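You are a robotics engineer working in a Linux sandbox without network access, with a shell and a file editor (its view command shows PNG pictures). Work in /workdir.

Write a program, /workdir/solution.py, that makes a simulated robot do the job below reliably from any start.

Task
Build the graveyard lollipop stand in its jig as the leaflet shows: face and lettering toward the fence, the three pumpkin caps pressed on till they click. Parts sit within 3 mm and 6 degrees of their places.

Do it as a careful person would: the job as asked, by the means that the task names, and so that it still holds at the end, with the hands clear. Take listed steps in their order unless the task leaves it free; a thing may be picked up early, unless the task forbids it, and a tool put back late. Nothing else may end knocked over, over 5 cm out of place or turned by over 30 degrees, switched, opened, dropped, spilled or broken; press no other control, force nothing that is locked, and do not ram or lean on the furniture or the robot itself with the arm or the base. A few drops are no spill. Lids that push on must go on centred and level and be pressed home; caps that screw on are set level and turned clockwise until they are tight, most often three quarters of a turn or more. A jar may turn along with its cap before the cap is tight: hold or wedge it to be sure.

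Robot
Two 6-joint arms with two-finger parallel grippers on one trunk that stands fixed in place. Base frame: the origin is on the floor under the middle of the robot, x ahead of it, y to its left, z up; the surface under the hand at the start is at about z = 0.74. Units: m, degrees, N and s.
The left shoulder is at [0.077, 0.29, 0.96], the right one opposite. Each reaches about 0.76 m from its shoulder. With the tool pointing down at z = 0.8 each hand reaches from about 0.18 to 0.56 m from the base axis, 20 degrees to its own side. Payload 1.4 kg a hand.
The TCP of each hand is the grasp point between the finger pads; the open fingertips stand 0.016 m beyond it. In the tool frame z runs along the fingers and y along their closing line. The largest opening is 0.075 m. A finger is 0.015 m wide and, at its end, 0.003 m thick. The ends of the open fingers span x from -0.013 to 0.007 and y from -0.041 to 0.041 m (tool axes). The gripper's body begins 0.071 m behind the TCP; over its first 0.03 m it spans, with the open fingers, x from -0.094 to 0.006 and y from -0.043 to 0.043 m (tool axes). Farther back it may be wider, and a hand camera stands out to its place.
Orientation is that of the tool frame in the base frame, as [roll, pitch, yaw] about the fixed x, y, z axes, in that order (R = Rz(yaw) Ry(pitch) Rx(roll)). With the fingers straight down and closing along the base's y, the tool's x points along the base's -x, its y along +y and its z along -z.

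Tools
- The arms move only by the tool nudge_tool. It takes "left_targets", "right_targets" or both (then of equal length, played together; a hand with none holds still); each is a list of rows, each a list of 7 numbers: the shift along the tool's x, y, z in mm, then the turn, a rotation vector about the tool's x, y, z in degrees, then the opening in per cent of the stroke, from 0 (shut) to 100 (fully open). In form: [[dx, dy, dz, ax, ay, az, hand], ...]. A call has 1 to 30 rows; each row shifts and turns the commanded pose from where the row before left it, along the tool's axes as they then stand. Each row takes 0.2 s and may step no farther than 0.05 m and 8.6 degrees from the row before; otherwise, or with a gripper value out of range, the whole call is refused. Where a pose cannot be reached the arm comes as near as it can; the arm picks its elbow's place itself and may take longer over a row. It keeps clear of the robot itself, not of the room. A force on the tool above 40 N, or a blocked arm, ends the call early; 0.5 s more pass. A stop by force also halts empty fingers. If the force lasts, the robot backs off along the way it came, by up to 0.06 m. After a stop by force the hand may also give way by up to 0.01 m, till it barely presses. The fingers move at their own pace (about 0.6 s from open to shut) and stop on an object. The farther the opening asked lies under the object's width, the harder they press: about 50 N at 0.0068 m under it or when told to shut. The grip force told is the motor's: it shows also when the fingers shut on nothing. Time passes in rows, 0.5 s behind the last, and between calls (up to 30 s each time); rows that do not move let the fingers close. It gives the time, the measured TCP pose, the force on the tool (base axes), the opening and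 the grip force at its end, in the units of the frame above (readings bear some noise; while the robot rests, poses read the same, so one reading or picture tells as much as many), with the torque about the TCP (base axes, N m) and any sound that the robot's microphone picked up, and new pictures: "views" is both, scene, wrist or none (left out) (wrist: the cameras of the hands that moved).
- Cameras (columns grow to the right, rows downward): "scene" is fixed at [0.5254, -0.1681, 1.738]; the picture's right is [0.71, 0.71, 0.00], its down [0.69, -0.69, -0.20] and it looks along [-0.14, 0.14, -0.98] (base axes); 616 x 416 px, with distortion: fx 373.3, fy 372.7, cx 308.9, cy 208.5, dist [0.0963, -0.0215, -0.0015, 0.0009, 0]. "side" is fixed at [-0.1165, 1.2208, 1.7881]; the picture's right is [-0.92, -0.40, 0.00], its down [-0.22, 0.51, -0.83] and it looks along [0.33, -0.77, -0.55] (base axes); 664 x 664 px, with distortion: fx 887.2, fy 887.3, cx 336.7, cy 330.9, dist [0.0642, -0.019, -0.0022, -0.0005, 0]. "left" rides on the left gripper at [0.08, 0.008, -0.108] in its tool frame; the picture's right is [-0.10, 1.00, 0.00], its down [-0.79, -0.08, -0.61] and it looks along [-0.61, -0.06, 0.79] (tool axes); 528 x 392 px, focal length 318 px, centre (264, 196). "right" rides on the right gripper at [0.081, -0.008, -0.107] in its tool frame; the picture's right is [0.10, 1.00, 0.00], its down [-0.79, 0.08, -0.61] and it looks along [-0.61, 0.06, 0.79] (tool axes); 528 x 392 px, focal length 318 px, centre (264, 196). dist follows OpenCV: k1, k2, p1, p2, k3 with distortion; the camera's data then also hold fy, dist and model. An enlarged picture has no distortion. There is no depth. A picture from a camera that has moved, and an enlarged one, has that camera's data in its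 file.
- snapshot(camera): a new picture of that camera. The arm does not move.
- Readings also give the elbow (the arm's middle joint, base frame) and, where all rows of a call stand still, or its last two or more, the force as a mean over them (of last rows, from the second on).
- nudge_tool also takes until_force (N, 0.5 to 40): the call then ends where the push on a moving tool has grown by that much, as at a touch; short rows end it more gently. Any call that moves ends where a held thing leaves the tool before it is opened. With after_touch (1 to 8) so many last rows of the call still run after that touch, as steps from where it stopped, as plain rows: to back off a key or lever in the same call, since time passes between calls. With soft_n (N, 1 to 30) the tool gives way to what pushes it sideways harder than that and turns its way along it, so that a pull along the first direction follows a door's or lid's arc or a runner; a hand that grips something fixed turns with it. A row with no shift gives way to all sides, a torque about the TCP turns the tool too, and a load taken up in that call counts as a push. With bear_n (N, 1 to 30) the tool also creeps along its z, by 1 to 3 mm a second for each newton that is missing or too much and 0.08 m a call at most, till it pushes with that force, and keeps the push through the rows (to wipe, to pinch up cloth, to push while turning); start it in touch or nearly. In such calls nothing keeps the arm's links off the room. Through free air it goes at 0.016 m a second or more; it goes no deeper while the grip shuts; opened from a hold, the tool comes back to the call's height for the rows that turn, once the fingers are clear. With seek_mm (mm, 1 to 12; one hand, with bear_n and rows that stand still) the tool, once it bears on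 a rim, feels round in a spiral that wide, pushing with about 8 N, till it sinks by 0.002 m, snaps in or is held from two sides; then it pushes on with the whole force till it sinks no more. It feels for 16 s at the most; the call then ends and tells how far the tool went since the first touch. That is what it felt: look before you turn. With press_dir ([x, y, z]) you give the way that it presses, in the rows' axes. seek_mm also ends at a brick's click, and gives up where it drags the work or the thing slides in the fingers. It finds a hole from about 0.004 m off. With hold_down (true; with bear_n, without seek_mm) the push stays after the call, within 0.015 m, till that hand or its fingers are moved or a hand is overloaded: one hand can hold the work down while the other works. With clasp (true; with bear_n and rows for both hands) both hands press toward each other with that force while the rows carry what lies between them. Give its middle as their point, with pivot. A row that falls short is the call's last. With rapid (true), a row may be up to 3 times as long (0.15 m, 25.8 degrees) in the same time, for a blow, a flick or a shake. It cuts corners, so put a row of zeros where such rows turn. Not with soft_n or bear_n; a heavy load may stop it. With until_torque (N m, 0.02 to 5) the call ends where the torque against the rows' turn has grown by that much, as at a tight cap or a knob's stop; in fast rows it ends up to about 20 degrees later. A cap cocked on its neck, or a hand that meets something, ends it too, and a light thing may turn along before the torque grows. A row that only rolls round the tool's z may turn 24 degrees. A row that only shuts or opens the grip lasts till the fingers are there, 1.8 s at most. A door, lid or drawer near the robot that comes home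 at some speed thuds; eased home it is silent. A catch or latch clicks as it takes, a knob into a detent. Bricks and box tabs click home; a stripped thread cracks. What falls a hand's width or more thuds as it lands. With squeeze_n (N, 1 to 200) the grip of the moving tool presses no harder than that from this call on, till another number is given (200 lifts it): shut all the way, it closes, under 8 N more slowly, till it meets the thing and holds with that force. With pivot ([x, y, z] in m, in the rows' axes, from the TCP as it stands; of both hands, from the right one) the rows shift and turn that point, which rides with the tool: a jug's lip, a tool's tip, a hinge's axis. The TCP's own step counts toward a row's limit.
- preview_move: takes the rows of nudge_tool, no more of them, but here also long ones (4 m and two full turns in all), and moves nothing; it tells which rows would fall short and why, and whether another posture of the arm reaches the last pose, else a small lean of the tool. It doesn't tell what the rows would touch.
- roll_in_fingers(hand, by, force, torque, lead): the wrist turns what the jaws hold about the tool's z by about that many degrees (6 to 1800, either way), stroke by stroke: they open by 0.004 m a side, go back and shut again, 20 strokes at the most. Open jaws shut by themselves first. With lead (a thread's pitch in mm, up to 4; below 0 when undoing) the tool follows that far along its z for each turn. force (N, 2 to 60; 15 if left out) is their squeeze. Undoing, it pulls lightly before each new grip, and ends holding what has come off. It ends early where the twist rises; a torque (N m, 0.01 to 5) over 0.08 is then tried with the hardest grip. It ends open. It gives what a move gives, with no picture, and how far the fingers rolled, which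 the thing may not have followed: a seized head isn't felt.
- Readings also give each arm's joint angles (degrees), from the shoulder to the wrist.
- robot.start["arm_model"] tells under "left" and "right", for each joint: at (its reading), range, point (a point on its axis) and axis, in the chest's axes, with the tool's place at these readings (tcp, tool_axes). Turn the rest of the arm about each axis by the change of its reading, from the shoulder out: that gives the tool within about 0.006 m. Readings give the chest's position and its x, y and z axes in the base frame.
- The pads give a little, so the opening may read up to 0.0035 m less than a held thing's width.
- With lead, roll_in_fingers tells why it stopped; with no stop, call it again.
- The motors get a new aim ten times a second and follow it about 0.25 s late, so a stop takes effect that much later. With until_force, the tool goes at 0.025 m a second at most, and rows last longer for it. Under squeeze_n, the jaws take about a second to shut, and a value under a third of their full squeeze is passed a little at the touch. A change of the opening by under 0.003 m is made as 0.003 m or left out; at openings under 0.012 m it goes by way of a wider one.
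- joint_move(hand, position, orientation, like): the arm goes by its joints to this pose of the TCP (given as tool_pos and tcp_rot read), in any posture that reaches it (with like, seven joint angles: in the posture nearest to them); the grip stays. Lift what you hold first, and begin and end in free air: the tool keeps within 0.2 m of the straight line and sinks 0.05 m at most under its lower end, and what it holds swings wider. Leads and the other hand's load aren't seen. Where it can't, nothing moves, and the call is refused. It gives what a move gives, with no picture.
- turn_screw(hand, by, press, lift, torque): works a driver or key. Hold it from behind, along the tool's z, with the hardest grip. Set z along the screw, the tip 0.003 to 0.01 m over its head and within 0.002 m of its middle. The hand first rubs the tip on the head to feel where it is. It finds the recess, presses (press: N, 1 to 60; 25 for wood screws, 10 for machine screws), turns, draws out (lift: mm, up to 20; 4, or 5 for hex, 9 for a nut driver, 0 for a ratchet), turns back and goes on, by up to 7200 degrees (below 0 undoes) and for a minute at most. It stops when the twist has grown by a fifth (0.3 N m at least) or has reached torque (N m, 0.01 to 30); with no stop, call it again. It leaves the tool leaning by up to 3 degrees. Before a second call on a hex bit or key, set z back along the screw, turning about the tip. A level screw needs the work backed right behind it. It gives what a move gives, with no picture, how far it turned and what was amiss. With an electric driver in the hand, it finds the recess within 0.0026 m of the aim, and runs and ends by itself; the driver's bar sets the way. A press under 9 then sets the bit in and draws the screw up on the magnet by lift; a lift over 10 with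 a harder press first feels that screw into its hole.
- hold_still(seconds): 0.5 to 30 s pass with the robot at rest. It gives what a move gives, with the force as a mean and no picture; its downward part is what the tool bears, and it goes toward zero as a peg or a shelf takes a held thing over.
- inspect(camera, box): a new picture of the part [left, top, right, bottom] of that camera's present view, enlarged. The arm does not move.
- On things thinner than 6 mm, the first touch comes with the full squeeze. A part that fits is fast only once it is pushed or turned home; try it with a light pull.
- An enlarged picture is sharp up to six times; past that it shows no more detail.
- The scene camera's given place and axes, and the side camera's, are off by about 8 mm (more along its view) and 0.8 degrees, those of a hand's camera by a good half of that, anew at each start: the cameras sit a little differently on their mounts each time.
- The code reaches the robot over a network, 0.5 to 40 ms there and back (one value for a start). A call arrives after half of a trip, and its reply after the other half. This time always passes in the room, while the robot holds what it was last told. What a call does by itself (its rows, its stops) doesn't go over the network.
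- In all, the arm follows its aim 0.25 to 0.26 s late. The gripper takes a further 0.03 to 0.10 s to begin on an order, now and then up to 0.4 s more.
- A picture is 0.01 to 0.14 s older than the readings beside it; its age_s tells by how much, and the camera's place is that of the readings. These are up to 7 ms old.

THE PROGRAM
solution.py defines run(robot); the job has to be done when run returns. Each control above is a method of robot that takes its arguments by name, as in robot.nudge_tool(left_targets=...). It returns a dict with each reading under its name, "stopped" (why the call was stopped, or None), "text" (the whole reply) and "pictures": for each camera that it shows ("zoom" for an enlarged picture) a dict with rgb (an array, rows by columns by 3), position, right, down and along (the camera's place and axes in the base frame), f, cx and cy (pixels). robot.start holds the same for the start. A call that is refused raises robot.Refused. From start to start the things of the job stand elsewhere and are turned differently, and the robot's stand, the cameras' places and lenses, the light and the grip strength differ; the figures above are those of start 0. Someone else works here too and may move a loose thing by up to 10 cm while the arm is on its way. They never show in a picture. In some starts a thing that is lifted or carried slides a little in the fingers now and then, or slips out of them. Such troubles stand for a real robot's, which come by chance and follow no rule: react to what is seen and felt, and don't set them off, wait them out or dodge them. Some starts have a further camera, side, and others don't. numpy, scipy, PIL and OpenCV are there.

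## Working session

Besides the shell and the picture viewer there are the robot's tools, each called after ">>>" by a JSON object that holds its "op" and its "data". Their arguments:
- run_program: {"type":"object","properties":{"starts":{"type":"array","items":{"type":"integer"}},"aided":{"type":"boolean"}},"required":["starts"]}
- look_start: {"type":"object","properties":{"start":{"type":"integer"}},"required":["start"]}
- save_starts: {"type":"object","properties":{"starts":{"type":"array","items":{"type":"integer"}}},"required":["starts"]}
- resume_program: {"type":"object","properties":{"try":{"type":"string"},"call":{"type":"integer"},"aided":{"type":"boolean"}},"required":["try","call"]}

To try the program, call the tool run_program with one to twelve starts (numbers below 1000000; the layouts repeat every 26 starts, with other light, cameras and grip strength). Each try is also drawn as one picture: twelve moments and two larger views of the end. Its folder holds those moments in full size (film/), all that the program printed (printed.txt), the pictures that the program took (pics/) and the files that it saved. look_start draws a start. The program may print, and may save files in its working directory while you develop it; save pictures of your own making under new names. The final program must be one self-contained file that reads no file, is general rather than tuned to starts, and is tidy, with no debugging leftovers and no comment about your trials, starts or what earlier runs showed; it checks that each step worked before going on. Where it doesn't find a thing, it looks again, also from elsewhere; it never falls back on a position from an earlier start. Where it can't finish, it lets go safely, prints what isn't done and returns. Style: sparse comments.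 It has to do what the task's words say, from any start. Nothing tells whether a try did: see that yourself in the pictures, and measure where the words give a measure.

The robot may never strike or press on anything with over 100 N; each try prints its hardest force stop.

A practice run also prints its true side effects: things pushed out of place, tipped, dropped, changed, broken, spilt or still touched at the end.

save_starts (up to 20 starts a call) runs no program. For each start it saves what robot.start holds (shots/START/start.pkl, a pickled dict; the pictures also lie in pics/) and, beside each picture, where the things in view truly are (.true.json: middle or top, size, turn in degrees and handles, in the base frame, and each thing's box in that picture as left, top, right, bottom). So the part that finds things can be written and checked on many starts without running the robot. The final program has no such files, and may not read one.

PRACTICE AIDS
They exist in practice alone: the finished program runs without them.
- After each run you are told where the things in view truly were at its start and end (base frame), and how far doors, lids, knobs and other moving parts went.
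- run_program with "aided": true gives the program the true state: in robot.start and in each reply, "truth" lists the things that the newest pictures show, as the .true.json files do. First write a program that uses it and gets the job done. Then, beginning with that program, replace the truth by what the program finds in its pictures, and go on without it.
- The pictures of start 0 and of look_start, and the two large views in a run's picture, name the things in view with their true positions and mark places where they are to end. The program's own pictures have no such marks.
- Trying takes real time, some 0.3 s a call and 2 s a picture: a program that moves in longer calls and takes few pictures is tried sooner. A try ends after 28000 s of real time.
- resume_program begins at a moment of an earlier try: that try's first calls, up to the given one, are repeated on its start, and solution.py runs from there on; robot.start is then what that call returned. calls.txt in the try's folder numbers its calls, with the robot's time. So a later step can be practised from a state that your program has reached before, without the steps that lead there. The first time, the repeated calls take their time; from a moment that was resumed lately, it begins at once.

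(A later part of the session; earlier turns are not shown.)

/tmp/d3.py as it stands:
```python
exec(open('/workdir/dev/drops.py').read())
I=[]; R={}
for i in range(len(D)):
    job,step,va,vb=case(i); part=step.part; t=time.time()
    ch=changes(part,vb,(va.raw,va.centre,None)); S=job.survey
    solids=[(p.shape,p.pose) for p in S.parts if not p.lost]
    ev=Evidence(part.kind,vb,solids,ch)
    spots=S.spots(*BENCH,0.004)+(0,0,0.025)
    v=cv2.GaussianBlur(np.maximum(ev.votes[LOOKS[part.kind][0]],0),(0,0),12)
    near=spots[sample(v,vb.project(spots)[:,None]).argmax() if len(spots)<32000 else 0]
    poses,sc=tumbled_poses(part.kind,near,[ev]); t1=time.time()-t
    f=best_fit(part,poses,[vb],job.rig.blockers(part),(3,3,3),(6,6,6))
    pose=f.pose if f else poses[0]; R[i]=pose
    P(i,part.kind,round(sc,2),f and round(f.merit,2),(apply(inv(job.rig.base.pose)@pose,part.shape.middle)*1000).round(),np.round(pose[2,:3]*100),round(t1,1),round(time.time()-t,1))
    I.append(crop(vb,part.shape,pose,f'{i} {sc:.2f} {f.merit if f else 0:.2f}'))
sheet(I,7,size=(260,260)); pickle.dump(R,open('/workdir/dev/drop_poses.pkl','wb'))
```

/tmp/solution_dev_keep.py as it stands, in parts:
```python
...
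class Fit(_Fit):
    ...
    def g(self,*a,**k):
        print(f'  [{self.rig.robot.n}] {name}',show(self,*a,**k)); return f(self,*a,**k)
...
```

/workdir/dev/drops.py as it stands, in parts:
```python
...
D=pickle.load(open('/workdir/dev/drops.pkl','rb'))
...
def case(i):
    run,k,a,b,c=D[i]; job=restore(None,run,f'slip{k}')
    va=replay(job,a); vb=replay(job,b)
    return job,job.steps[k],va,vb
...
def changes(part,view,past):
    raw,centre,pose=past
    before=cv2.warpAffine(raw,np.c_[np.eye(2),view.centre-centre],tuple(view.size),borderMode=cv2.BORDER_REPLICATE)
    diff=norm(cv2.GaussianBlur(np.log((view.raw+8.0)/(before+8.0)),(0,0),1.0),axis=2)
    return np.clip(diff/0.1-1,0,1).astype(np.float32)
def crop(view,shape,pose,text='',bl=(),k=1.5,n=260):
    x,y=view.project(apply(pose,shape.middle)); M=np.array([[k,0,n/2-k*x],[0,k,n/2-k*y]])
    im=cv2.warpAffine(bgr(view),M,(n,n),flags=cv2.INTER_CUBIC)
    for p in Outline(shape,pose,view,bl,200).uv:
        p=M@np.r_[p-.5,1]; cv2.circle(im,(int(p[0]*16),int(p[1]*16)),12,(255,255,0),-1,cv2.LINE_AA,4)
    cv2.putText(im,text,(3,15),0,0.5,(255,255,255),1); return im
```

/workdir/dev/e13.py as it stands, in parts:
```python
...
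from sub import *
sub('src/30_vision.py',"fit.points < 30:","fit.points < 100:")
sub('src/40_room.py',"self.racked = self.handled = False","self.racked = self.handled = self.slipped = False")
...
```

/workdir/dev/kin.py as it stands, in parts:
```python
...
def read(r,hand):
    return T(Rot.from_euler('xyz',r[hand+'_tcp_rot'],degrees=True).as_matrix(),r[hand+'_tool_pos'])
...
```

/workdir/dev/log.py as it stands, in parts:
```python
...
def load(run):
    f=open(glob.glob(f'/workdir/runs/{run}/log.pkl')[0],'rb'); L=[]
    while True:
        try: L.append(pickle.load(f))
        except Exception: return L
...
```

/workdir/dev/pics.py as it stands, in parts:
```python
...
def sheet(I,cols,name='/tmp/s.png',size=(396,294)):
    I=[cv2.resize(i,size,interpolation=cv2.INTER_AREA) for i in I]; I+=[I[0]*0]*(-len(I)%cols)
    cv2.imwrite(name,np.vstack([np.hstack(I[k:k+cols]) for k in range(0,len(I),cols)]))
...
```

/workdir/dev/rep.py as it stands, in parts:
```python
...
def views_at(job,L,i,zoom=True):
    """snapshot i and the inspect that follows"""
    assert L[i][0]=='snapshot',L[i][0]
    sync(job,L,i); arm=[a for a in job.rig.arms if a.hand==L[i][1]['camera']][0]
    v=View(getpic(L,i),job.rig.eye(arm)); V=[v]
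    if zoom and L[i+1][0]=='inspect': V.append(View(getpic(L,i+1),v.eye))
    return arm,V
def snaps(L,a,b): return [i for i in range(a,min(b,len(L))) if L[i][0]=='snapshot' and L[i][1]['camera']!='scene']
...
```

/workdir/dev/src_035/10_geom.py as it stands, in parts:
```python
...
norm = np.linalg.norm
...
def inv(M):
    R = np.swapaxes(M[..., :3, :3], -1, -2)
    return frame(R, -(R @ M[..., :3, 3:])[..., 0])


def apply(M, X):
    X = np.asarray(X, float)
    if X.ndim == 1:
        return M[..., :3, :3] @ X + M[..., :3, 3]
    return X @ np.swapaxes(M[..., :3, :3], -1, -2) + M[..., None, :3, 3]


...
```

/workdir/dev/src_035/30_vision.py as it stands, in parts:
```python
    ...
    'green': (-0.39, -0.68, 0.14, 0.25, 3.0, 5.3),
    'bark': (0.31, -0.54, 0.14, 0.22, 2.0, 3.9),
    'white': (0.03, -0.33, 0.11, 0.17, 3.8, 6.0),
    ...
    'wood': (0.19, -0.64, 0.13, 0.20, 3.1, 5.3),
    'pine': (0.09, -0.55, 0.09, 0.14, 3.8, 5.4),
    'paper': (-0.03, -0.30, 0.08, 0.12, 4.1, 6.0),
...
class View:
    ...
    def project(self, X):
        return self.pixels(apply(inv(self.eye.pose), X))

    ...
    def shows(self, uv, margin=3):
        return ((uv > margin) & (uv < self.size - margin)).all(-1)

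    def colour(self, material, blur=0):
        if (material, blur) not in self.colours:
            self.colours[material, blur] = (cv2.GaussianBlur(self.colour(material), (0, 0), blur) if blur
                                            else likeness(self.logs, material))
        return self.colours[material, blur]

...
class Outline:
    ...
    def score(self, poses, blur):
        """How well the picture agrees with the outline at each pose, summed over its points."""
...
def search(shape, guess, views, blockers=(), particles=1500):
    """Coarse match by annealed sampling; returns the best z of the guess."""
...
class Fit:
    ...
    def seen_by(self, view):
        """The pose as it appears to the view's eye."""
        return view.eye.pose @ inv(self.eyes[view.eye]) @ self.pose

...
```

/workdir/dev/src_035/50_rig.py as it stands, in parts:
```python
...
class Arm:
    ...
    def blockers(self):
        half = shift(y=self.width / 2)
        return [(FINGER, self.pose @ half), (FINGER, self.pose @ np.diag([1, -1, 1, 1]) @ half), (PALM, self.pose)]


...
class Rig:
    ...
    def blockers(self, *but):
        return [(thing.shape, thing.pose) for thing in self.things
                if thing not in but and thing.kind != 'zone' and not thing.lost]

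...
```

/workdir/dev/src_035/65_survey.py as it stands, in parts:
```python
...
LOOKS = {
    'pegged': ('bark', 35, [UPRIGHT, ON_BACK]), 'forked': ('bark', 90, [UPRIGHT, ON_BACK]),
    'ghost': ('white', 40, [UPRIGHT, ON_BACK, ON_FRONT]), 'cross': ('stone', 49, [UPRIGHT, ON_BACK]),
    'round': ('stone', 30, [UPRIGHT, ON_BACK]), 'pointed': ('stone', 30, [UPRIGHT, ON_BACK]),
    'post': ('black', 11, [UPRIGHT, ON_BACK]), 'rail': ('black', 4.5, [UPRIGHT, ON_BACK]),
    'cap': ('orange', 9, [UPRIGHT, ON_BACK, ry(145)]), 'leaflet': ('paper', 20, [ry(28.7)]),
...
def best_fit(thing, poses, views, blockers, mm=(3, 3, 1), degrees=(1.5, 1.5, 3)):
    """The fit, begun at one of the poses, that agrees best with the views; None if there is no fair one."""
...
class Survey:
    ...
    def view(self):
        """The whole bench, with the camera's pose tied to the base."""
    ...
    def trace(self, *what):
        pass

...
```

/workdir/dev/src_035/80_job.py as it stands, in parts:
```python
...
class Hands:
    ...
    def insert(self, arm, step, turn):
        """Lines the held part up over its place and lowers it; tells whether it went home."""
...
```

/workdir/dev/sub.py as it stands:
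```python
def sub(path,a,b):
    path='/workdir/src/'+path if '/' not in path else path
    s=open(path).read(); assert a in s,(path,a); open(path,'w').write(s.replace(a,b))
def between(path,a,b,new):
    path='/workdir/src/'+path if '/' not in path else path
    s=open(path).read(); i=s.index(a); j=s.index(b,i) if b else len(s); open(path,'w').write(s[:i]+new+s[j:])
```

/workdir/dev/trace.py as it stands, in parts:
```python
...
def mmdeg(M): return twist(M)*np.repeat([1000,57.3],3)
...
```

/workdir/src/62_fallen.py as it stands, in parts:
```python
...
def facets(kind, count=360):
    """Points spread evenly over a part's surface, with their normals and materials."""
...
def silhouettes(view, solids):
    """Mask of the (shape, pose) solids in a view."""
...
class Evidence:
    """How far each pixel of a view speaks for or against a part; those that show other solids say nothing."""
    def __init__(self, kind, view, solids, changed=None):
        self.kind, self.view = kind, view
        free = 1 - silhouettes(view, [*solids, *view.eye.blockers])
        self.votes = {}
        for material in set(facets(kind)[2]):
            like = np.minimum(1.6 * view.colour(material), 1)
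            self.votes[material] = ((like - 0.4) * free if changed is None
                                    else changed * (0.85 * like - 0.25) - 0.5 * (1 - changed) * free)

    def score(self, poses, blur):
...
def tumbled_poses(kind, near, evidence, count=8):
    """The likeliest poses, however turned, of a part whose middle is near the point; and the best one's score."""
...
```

View /tmp/s.png

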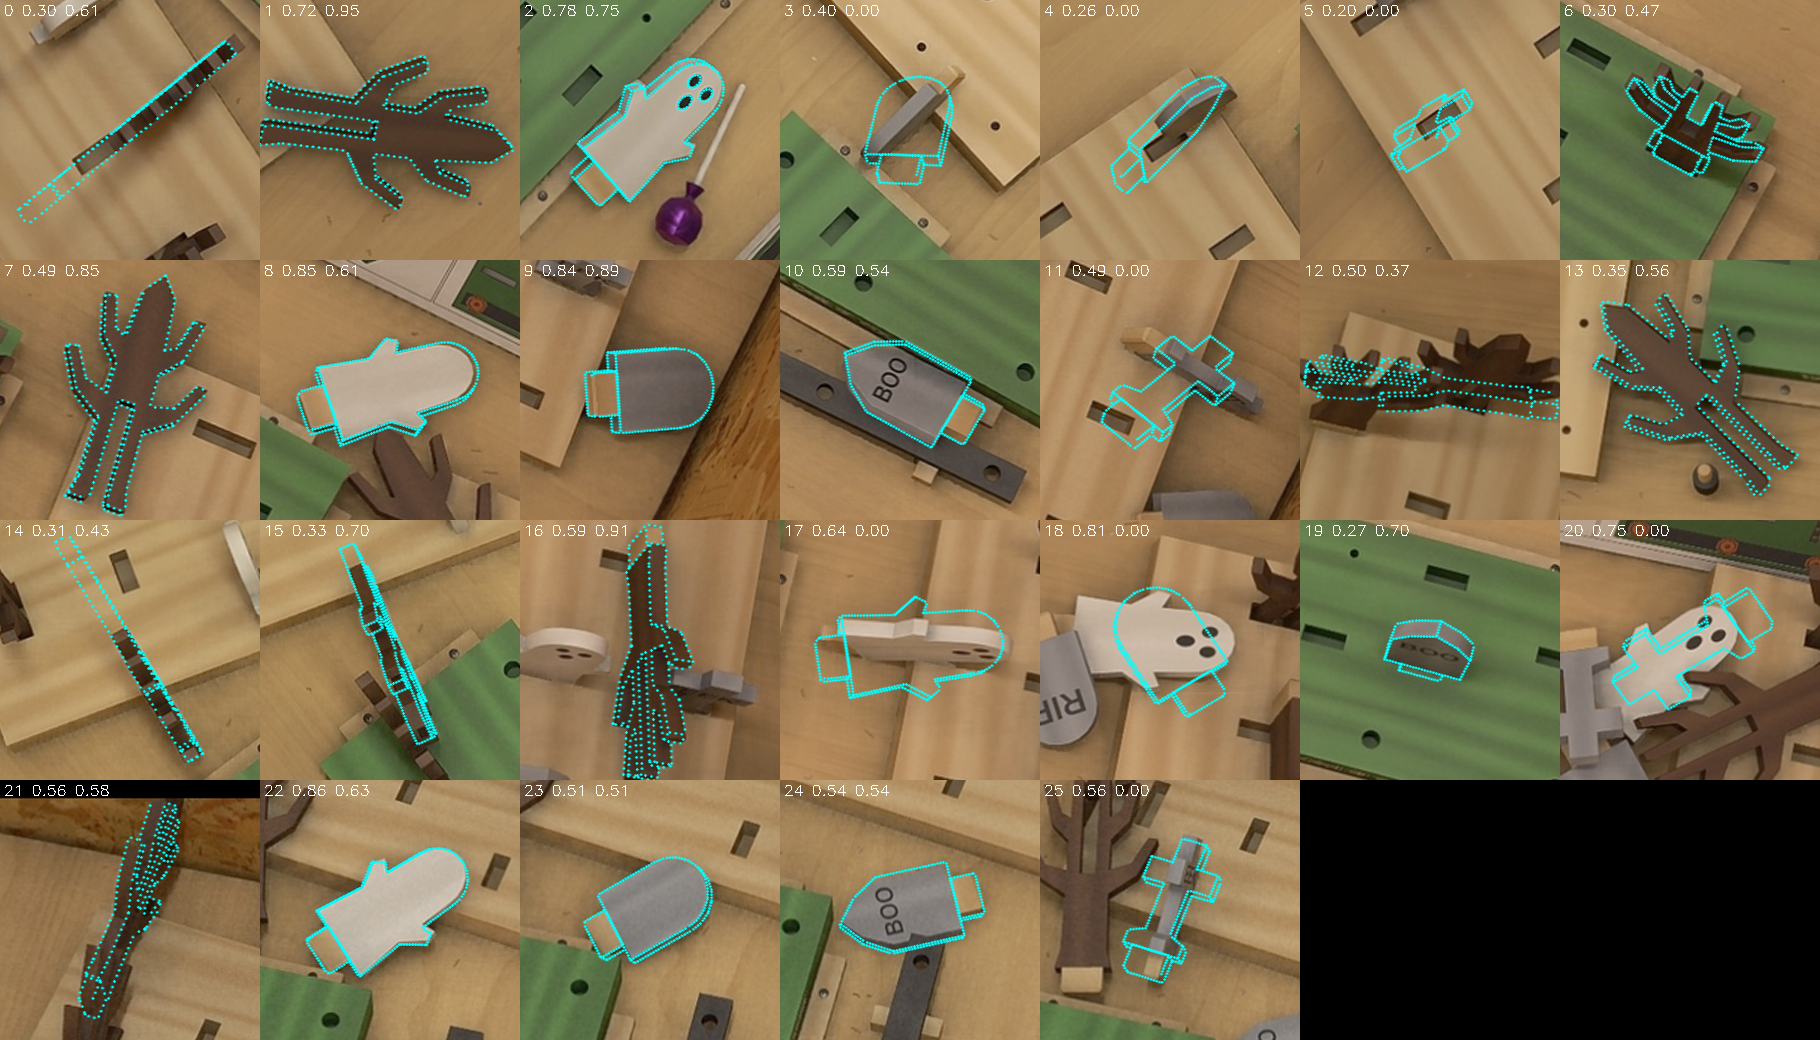

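```bash
cd /workdir && cat > /tmp/d4.py <<'EOF'
exec(open('/workdir/dev/drops.py').read())
I=[]; R=pickle.load(open('/workdir/dev/drop_poses.pkl','rb'))
for i in (3,11,17,25):
    job,step,va,vb=case(i); part=step.part
    ch=changes(part,vb,(va.raw,va.centre,None)); S=job.survey
    solids=[(p.shape,p.pose) for p in S.parts if not p.lost]
    ev=Evidence(part.kind,vb,solids,ch)
    x,y=vb.project(R[i][:3,3]).astype(int)
    v=ev.votes[LOOKS[part.kind][0]]; P(v.dtype,v.min(),v.max(),ev.score(R[i][None],0.0006))
    for m in (v+0.5,ch,vb.colour(LOOKS[part.kind][0])): I.append(cv2.cvtColor((np.clip(m[y-100:y+100,x-100:x+100],0,1)*255).astype(np.uint8),cv2.COLOR_GRAY2BGR))
sheet(I,6,size=(200,200))
EOF
python3 /tmp/d4.py
```

```text
float32 -0.5 0.6 [0.398]
float32 -0.5 0.6 [0.415]
float32 -0.5 0.6 [0.603]
float32 -0.5 0.6 [0.486]
```

View /tmp/s.png

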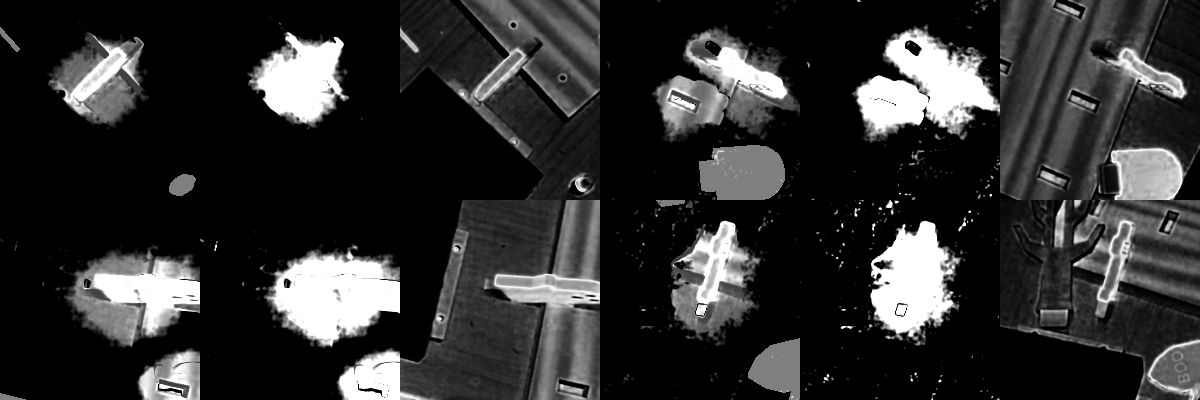

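```bash
cd /workdir && python3 - <<'EOF'
import sys; sys.path.insert(0,'dev')
from sub import sub
sub('src/62_fallen.py','''        self.votes = {}
        for material in set(facets(kind)[2]):
            like = np.minimum(1.6 * view.colour(material), 1)
            self.votes[material] = ((like - 0.4) * free if changed is None
                                    else changed * (0.85 * like - 0.25) - 0.5 * (1 - changed) * free)
''','''        ground = np.max([view.colour(material) for material in ('wood', 'pine', 'green')], 0) + 0.05
        self.votes = {}
        for material in set(facets(kind)[2]):
            like = view.colour(material) / (view.colour(material) + ground)
            self.votes[material] = ((like - 0.45) * free if changed is None
                                    else changed * (like - 0.3) - 0.45 * (1 - changed) * free)
''')
sub('dev/drops.py','''    diff=norm(cv2.GaussianBlur(np.log((view.raw+8.0)/(before+8.0)),(0,0),1.0),axis=2)
    return np.clip(diff/0.1-1,0,1).astype(np.float32)''','''    diff=cv2.GaussianBlur(np.log((view.raw+8.0)/(before+8.0)),(0,0),1.0).astype(np.float32)
    return np.clip(np.hypot(diff.std(2)/0.05,diff.mean(2)/0.4)-0.8,0,1)''')
EOF
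./build.sh dev/trace.py dev/harness.py && python3 /tmp/d3.py
```

```text
2900 solution.py
0 pegged 0.13 0.64 [  18. -216.   27.] [ -1. -80. -59.] 1.7 3.2
1 forked 0.26 0.92 [ 146. -207.   -7.] [-97.  16. -20.] 1.5 2.9
2 ghost 0.7 0.72 [94. -9.  4.] [-86.  51.   4.] 2.0 2.8
3 round 0.18 0.63 [-20. 167.  11.] [  6.   4. 100.] 1.8 2.9
4 pointed 0.13 0.47 [-118. -162.   14.] [-29.  14. -95.] 1.8 2.9
5 cross 0.24 0.71 [ 8. 92. 16.] [  3. -81.  59.] 1.5 2.7
6 pegged 0.13 0.45 [ 26. -90.  39.] [-52.   2. -85.] 1.6 3.1
7 forked 0.22 0.85 [  70. -199.   -2.] [100.  -1.  -3.] 1.5 2.8
8 ghost 0.73 0.64 [ 125. -127.  -12.] [ 95. -31.  -4.] 1.5 2.2
9 round 0.64 0.87 [ -93. -382.   -8.] [ 96. -10. -28.] 1.7 2.9
10 pointed 0.66 0.56 [-96. -54.   5.] [-96.  29.   1.] 1.7 2.8
11 cross 0.29 0.58 [ -16. -340.    3.] [  0. -94. -34.] 1.6 2.6
12 pegged 0.23 0.37 [   8. -272.   17.] [-18.  93. -33.] 1.5 3.5
13 forked 0.18 0.59 [-91. 132.   4.] [91. 33. 25.] 1.5 2.8
14 pegged 0.1 0.86 [  -2. -197.   32.] [ 1. 60. 80.] 1.6 3.1
15 forked 0.15 1.0 [  -2. -150.   21.] [ 3. 81. 59.] 1.5 3.0
16 pegged 0.26 0.92 [ -43. -308.   22.] [-3. 96. 29.] 1.5 3.4
17 ghost 0.23 0.68 [   7. -213.   16.] [ 0. 82. 57.] 1.4 2.5
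18 round 0.73 None [  48. -216.  -14.] [ 98.  -5. -17.] 1.4 2.2
19 pointed 0.26 0.67 [  3. -18.  14.] [  1.   4. 100.] 1.6 2.0
20 cross 0.7 None [  73. -179.    2.] [-86. -49. -15.] 1.5 2.6
21 pegged 0.36 0.49 [  14. -408.   26.] [-33.  82. -46.] 1.6 2.8
22 ghost 0.8 0.56 [ -67. -183.    6.] [ 86. -33.  38.] 1.5 2.0
23 round 0.72 0.53 [ -75. -172.  -13.] [ 95. -23.  19.] 1.6 2.6
24 pointed 0.7 0.73 [-113. -140.  -16.] [-100.   -4.    5.] 1.5 2.9
25 cross 0.34 0.45 [ -24. -204.    2.] [  2. -97.  25.] 1.5 2.8
```

View /tmp/s.png

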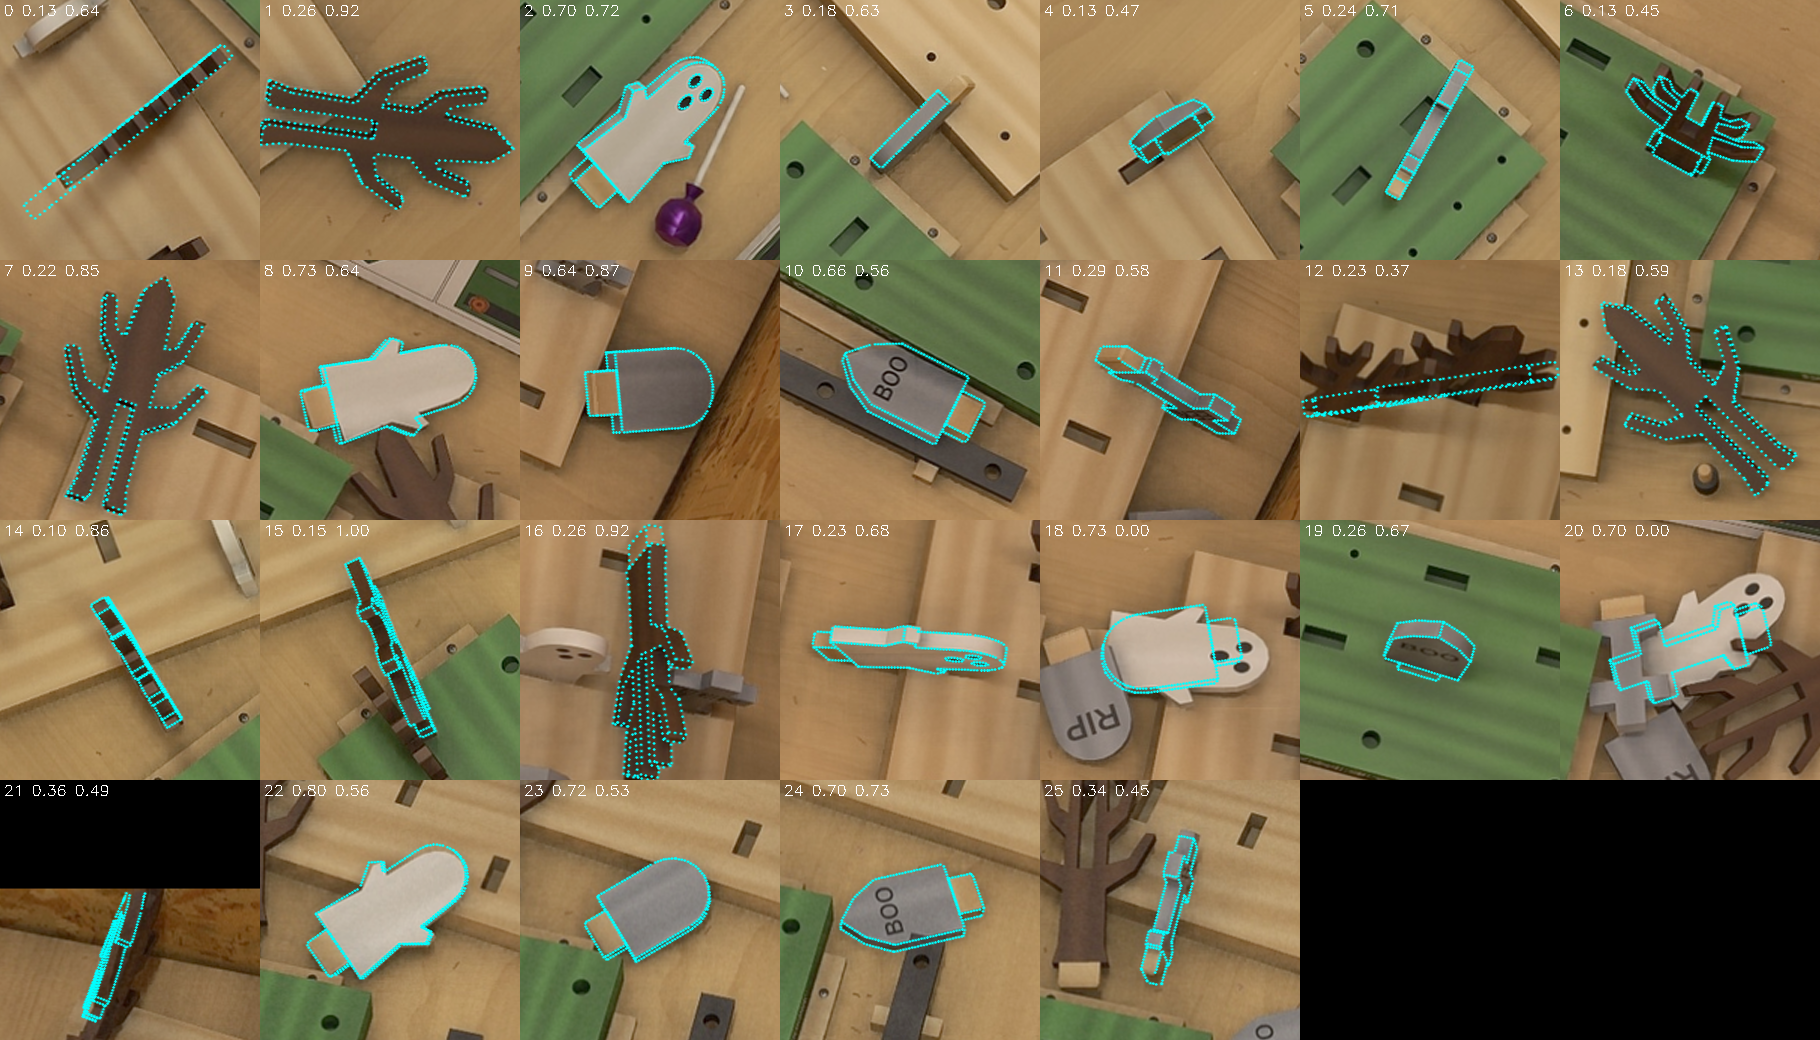

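```bash
cd /workdir && cat > /tmp/d5.py <<'EOF'
exec(open('/workdir/dev/drops.py').read())
import re
R=pickle.load(open('/workdir/dev/drop_poses.pkl','rb')); H={}; Ls={}
np.set_printoptions(precision=2)
for i in range(len(D)):
    run,k=D[i][:2]
    if run not in Ls: Ls={run:load(run)}
    L=Ls[run]
    job,step,va,vb=case(i); part=step.part
    if i in (1,7,13,16,14):
        m=cv2.erode(silhouettes(vb,[(part.shape,R[i])]),np.ones((3,3)))>0; g=vb.logs[m]
        P(i,np.percentile(np.c_[g[:,0]-g[:,1],g[:,2]-g[:,1],g.mean(1)],[20,50,80],axis=0).T.ravel(),np.median(vb.colour('bark')[m]),np.median(vb.colour('wood')[m]))
    T=open(f'/workdir/runs/{run}/trace.txt').read().split(f'checkpoint slip{k} ')[1].split('OK step')[0].split('Not d')[0]
    m=re.search(r'\[(\d+)\] examine',T)
    if not m: continue
    n=int(m[1]); S=snaps(L,n,n+60)[:2]; c=apply(R[i],part.shape.middle); out=[]
    for j in S:
        arm,V=views_at(job,L,j)
        if V[0].shows(V[0].project(c),40):
            jj=j
            while 'left_tool_pos' not in L[jj][2]: jj-=1
            out.append([L[jj],L[j],L[j+1]])
    if len(out)==2: H[i]=out
P(list(H)); pickle.dump(H,open('/workdir/dev/drop_hands.pkl','wb'))
EOF
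python3 /tmp/d5.py
```

```text
1 [ 0.2   0.22  0.24 -0.49 -0.45 -0.41  3.49  3.54  3.6 ] 0.7147944 0.59264565
7 [ 0.16  0.18  0.2  -0.42 -0.38 -0.36  3.71  3.76  3.82] 0.49637464 0.41737393
13 [ 0.15  0.17  0.18 -0.4  -0.36 -0.32  3.88  3.96  4.01] 0.3439249 0.3586403
14 [ 0.2   0.26  0.32 -0.61 -0.52 -0.4   3.3   3.49  3.95] 0.81733114 0.5577116
16 [ 0.21  0.26  0.3  -0.57 -0.5  -0.4   3.22  3.31  3.49] 0.8660208 0.5862491
[0, 1, 7, 8, 9, 14, 22, 23, 24]
```

```bash
cd /workdir && python3 - <<'EOF'
import sys; sys.path.insert(0,'dev')
from sub import sub
sub('src/30_vision.py',"'bark': (0.31, -0.54, 0.14, 0.22, 2.0, 3.9),","'bark': (0.28, -0.51, 0.14, 0.22, 2.0, 3.95),")
sub('src/30_vision.py',"    'pine': (0.09,","    'bench': (0.19, -0.64, 0.13, 0.20, 4.15, 5.4),\n    'pine': (0.09,")
sub('src/62_fallen.py',"('wood', 'pine', 'green')","('bench', 'pine', 'green')")
EOF
./build.sh dev/trace.py dev/harness.py && cat > /tmp/d6.py <<'EOF'
exec(open('/workdir/dev/drops.py').read())
I=[]; R=pickle.load(open('/workdir/dev/drop_poses.pkl','rb')); H=pickle.load(open('/workdir/dev/drop_hands.pkl','rb'))
for i in H:
    job,step,va,vb=case(i); part=step.part; t=time.time()
    ch=changes(part,vb,(va.raw,va.centre,None)); S=job.survey
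    solids=[(p.shape,p.pose) for p in S.parts if not p.lost and p is not part]
    ev=[Evidence(part.kind,vb,solids,ch)]; V=[]
    for L in H[i]:
        arm,v=views_at(job,L,1); V+=v; ev.append(Evidence(part.kind,v[0],solids))
    near=apply(R[i],facets(part.kind)[0].mean(0))
    poses,sc=tumbled_poses(part.kind,near,ev); t1=time.time()-t
    f=best_fit(part,poses,V,job.rig.blockers(part),(3,3,3),(6,6,6))
    pose=f.pose if f else poses[0]
    P(i,part.kind,round(sc,2),len(poses),f and round(f.merit,2),(apply(inv(job.rig.base.pose)@pose,part.shape.middle)*1000).round(),np.round(pose[2,:3]*100),'first off',mmdeg(inv(pose)@poses[0]).round(),round(t1,1),round(time.time()-t,1))
    if f: R[i]=pose
    for e in ev[1:]: I.append(crop(e.view,part.shape,f.seen_by(e.view) if f else pose,f'{i} {sc:.2f} {f.merit if f else 0:.2f}',k=1.5))
sheet(I,6,size=(260,260)); pickle.dump(R,open('/workdir/dev/drop_poses2.pkl','wb'))
EOF
python3 /tmp/d6.py
```

```text
2901 solution.py
0 pegged 0.18 8 0.66 [  22. -194.   64.] [ -0.   1. 100.] first off [   1.   -7.  118. -172.   -2.    1.] 4.2 12.7
1 forked 0.56 1 0.74 [ 147. -209.   -9.] [-97.  18. -18.] first off [-2.  2. -0.  1.  2. -3.] 3.9 5.1
7 forked 0.39 2 0.99 [  72. -197.   -3.] [100.   1.  -0.] first off [ 2.  1. -2. -0. -1. -2.] 3.7 5.6
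8 ghost 0.49 1 0.32 [ 131. -125.  -22.] [-100.   -4.   -1.] first off [-4. -4. -1. -2.  0. -3.] 3.5 4.6
9 round 0.38 1 0.67 [ -89. -384.  -12.] [-95.  14. -26.] first off [-1. -2. -2. -3.  0.  3.] 4.1 5.0
14 pegged 0.23 6 0.73 [   0. -175.   44.] [ -0.   1. 100.] first off [   1.  -13.  123. -167.   -3.    1.] 3.5 9.7
22 ghost 0.49 3 0.49 [ -65. -189.  -10.] [-94.  21.  26.] first off [  1.   1.  86. 178.   5.  -5.] 3.5 5.4
23 round 0.55 1 0.74 [ -74. -173.  -13.] [ 95. -21.  23.] first off [ 1.  1. -2.  0. -2.  4.] 4.1 4.8
24 pointed 0.56 1 0.68 [-112. -146.  -24.] [100.   1.   0.] first off [ 2. -3.  0. -4. -1. -2.] 3.7 4.5
```

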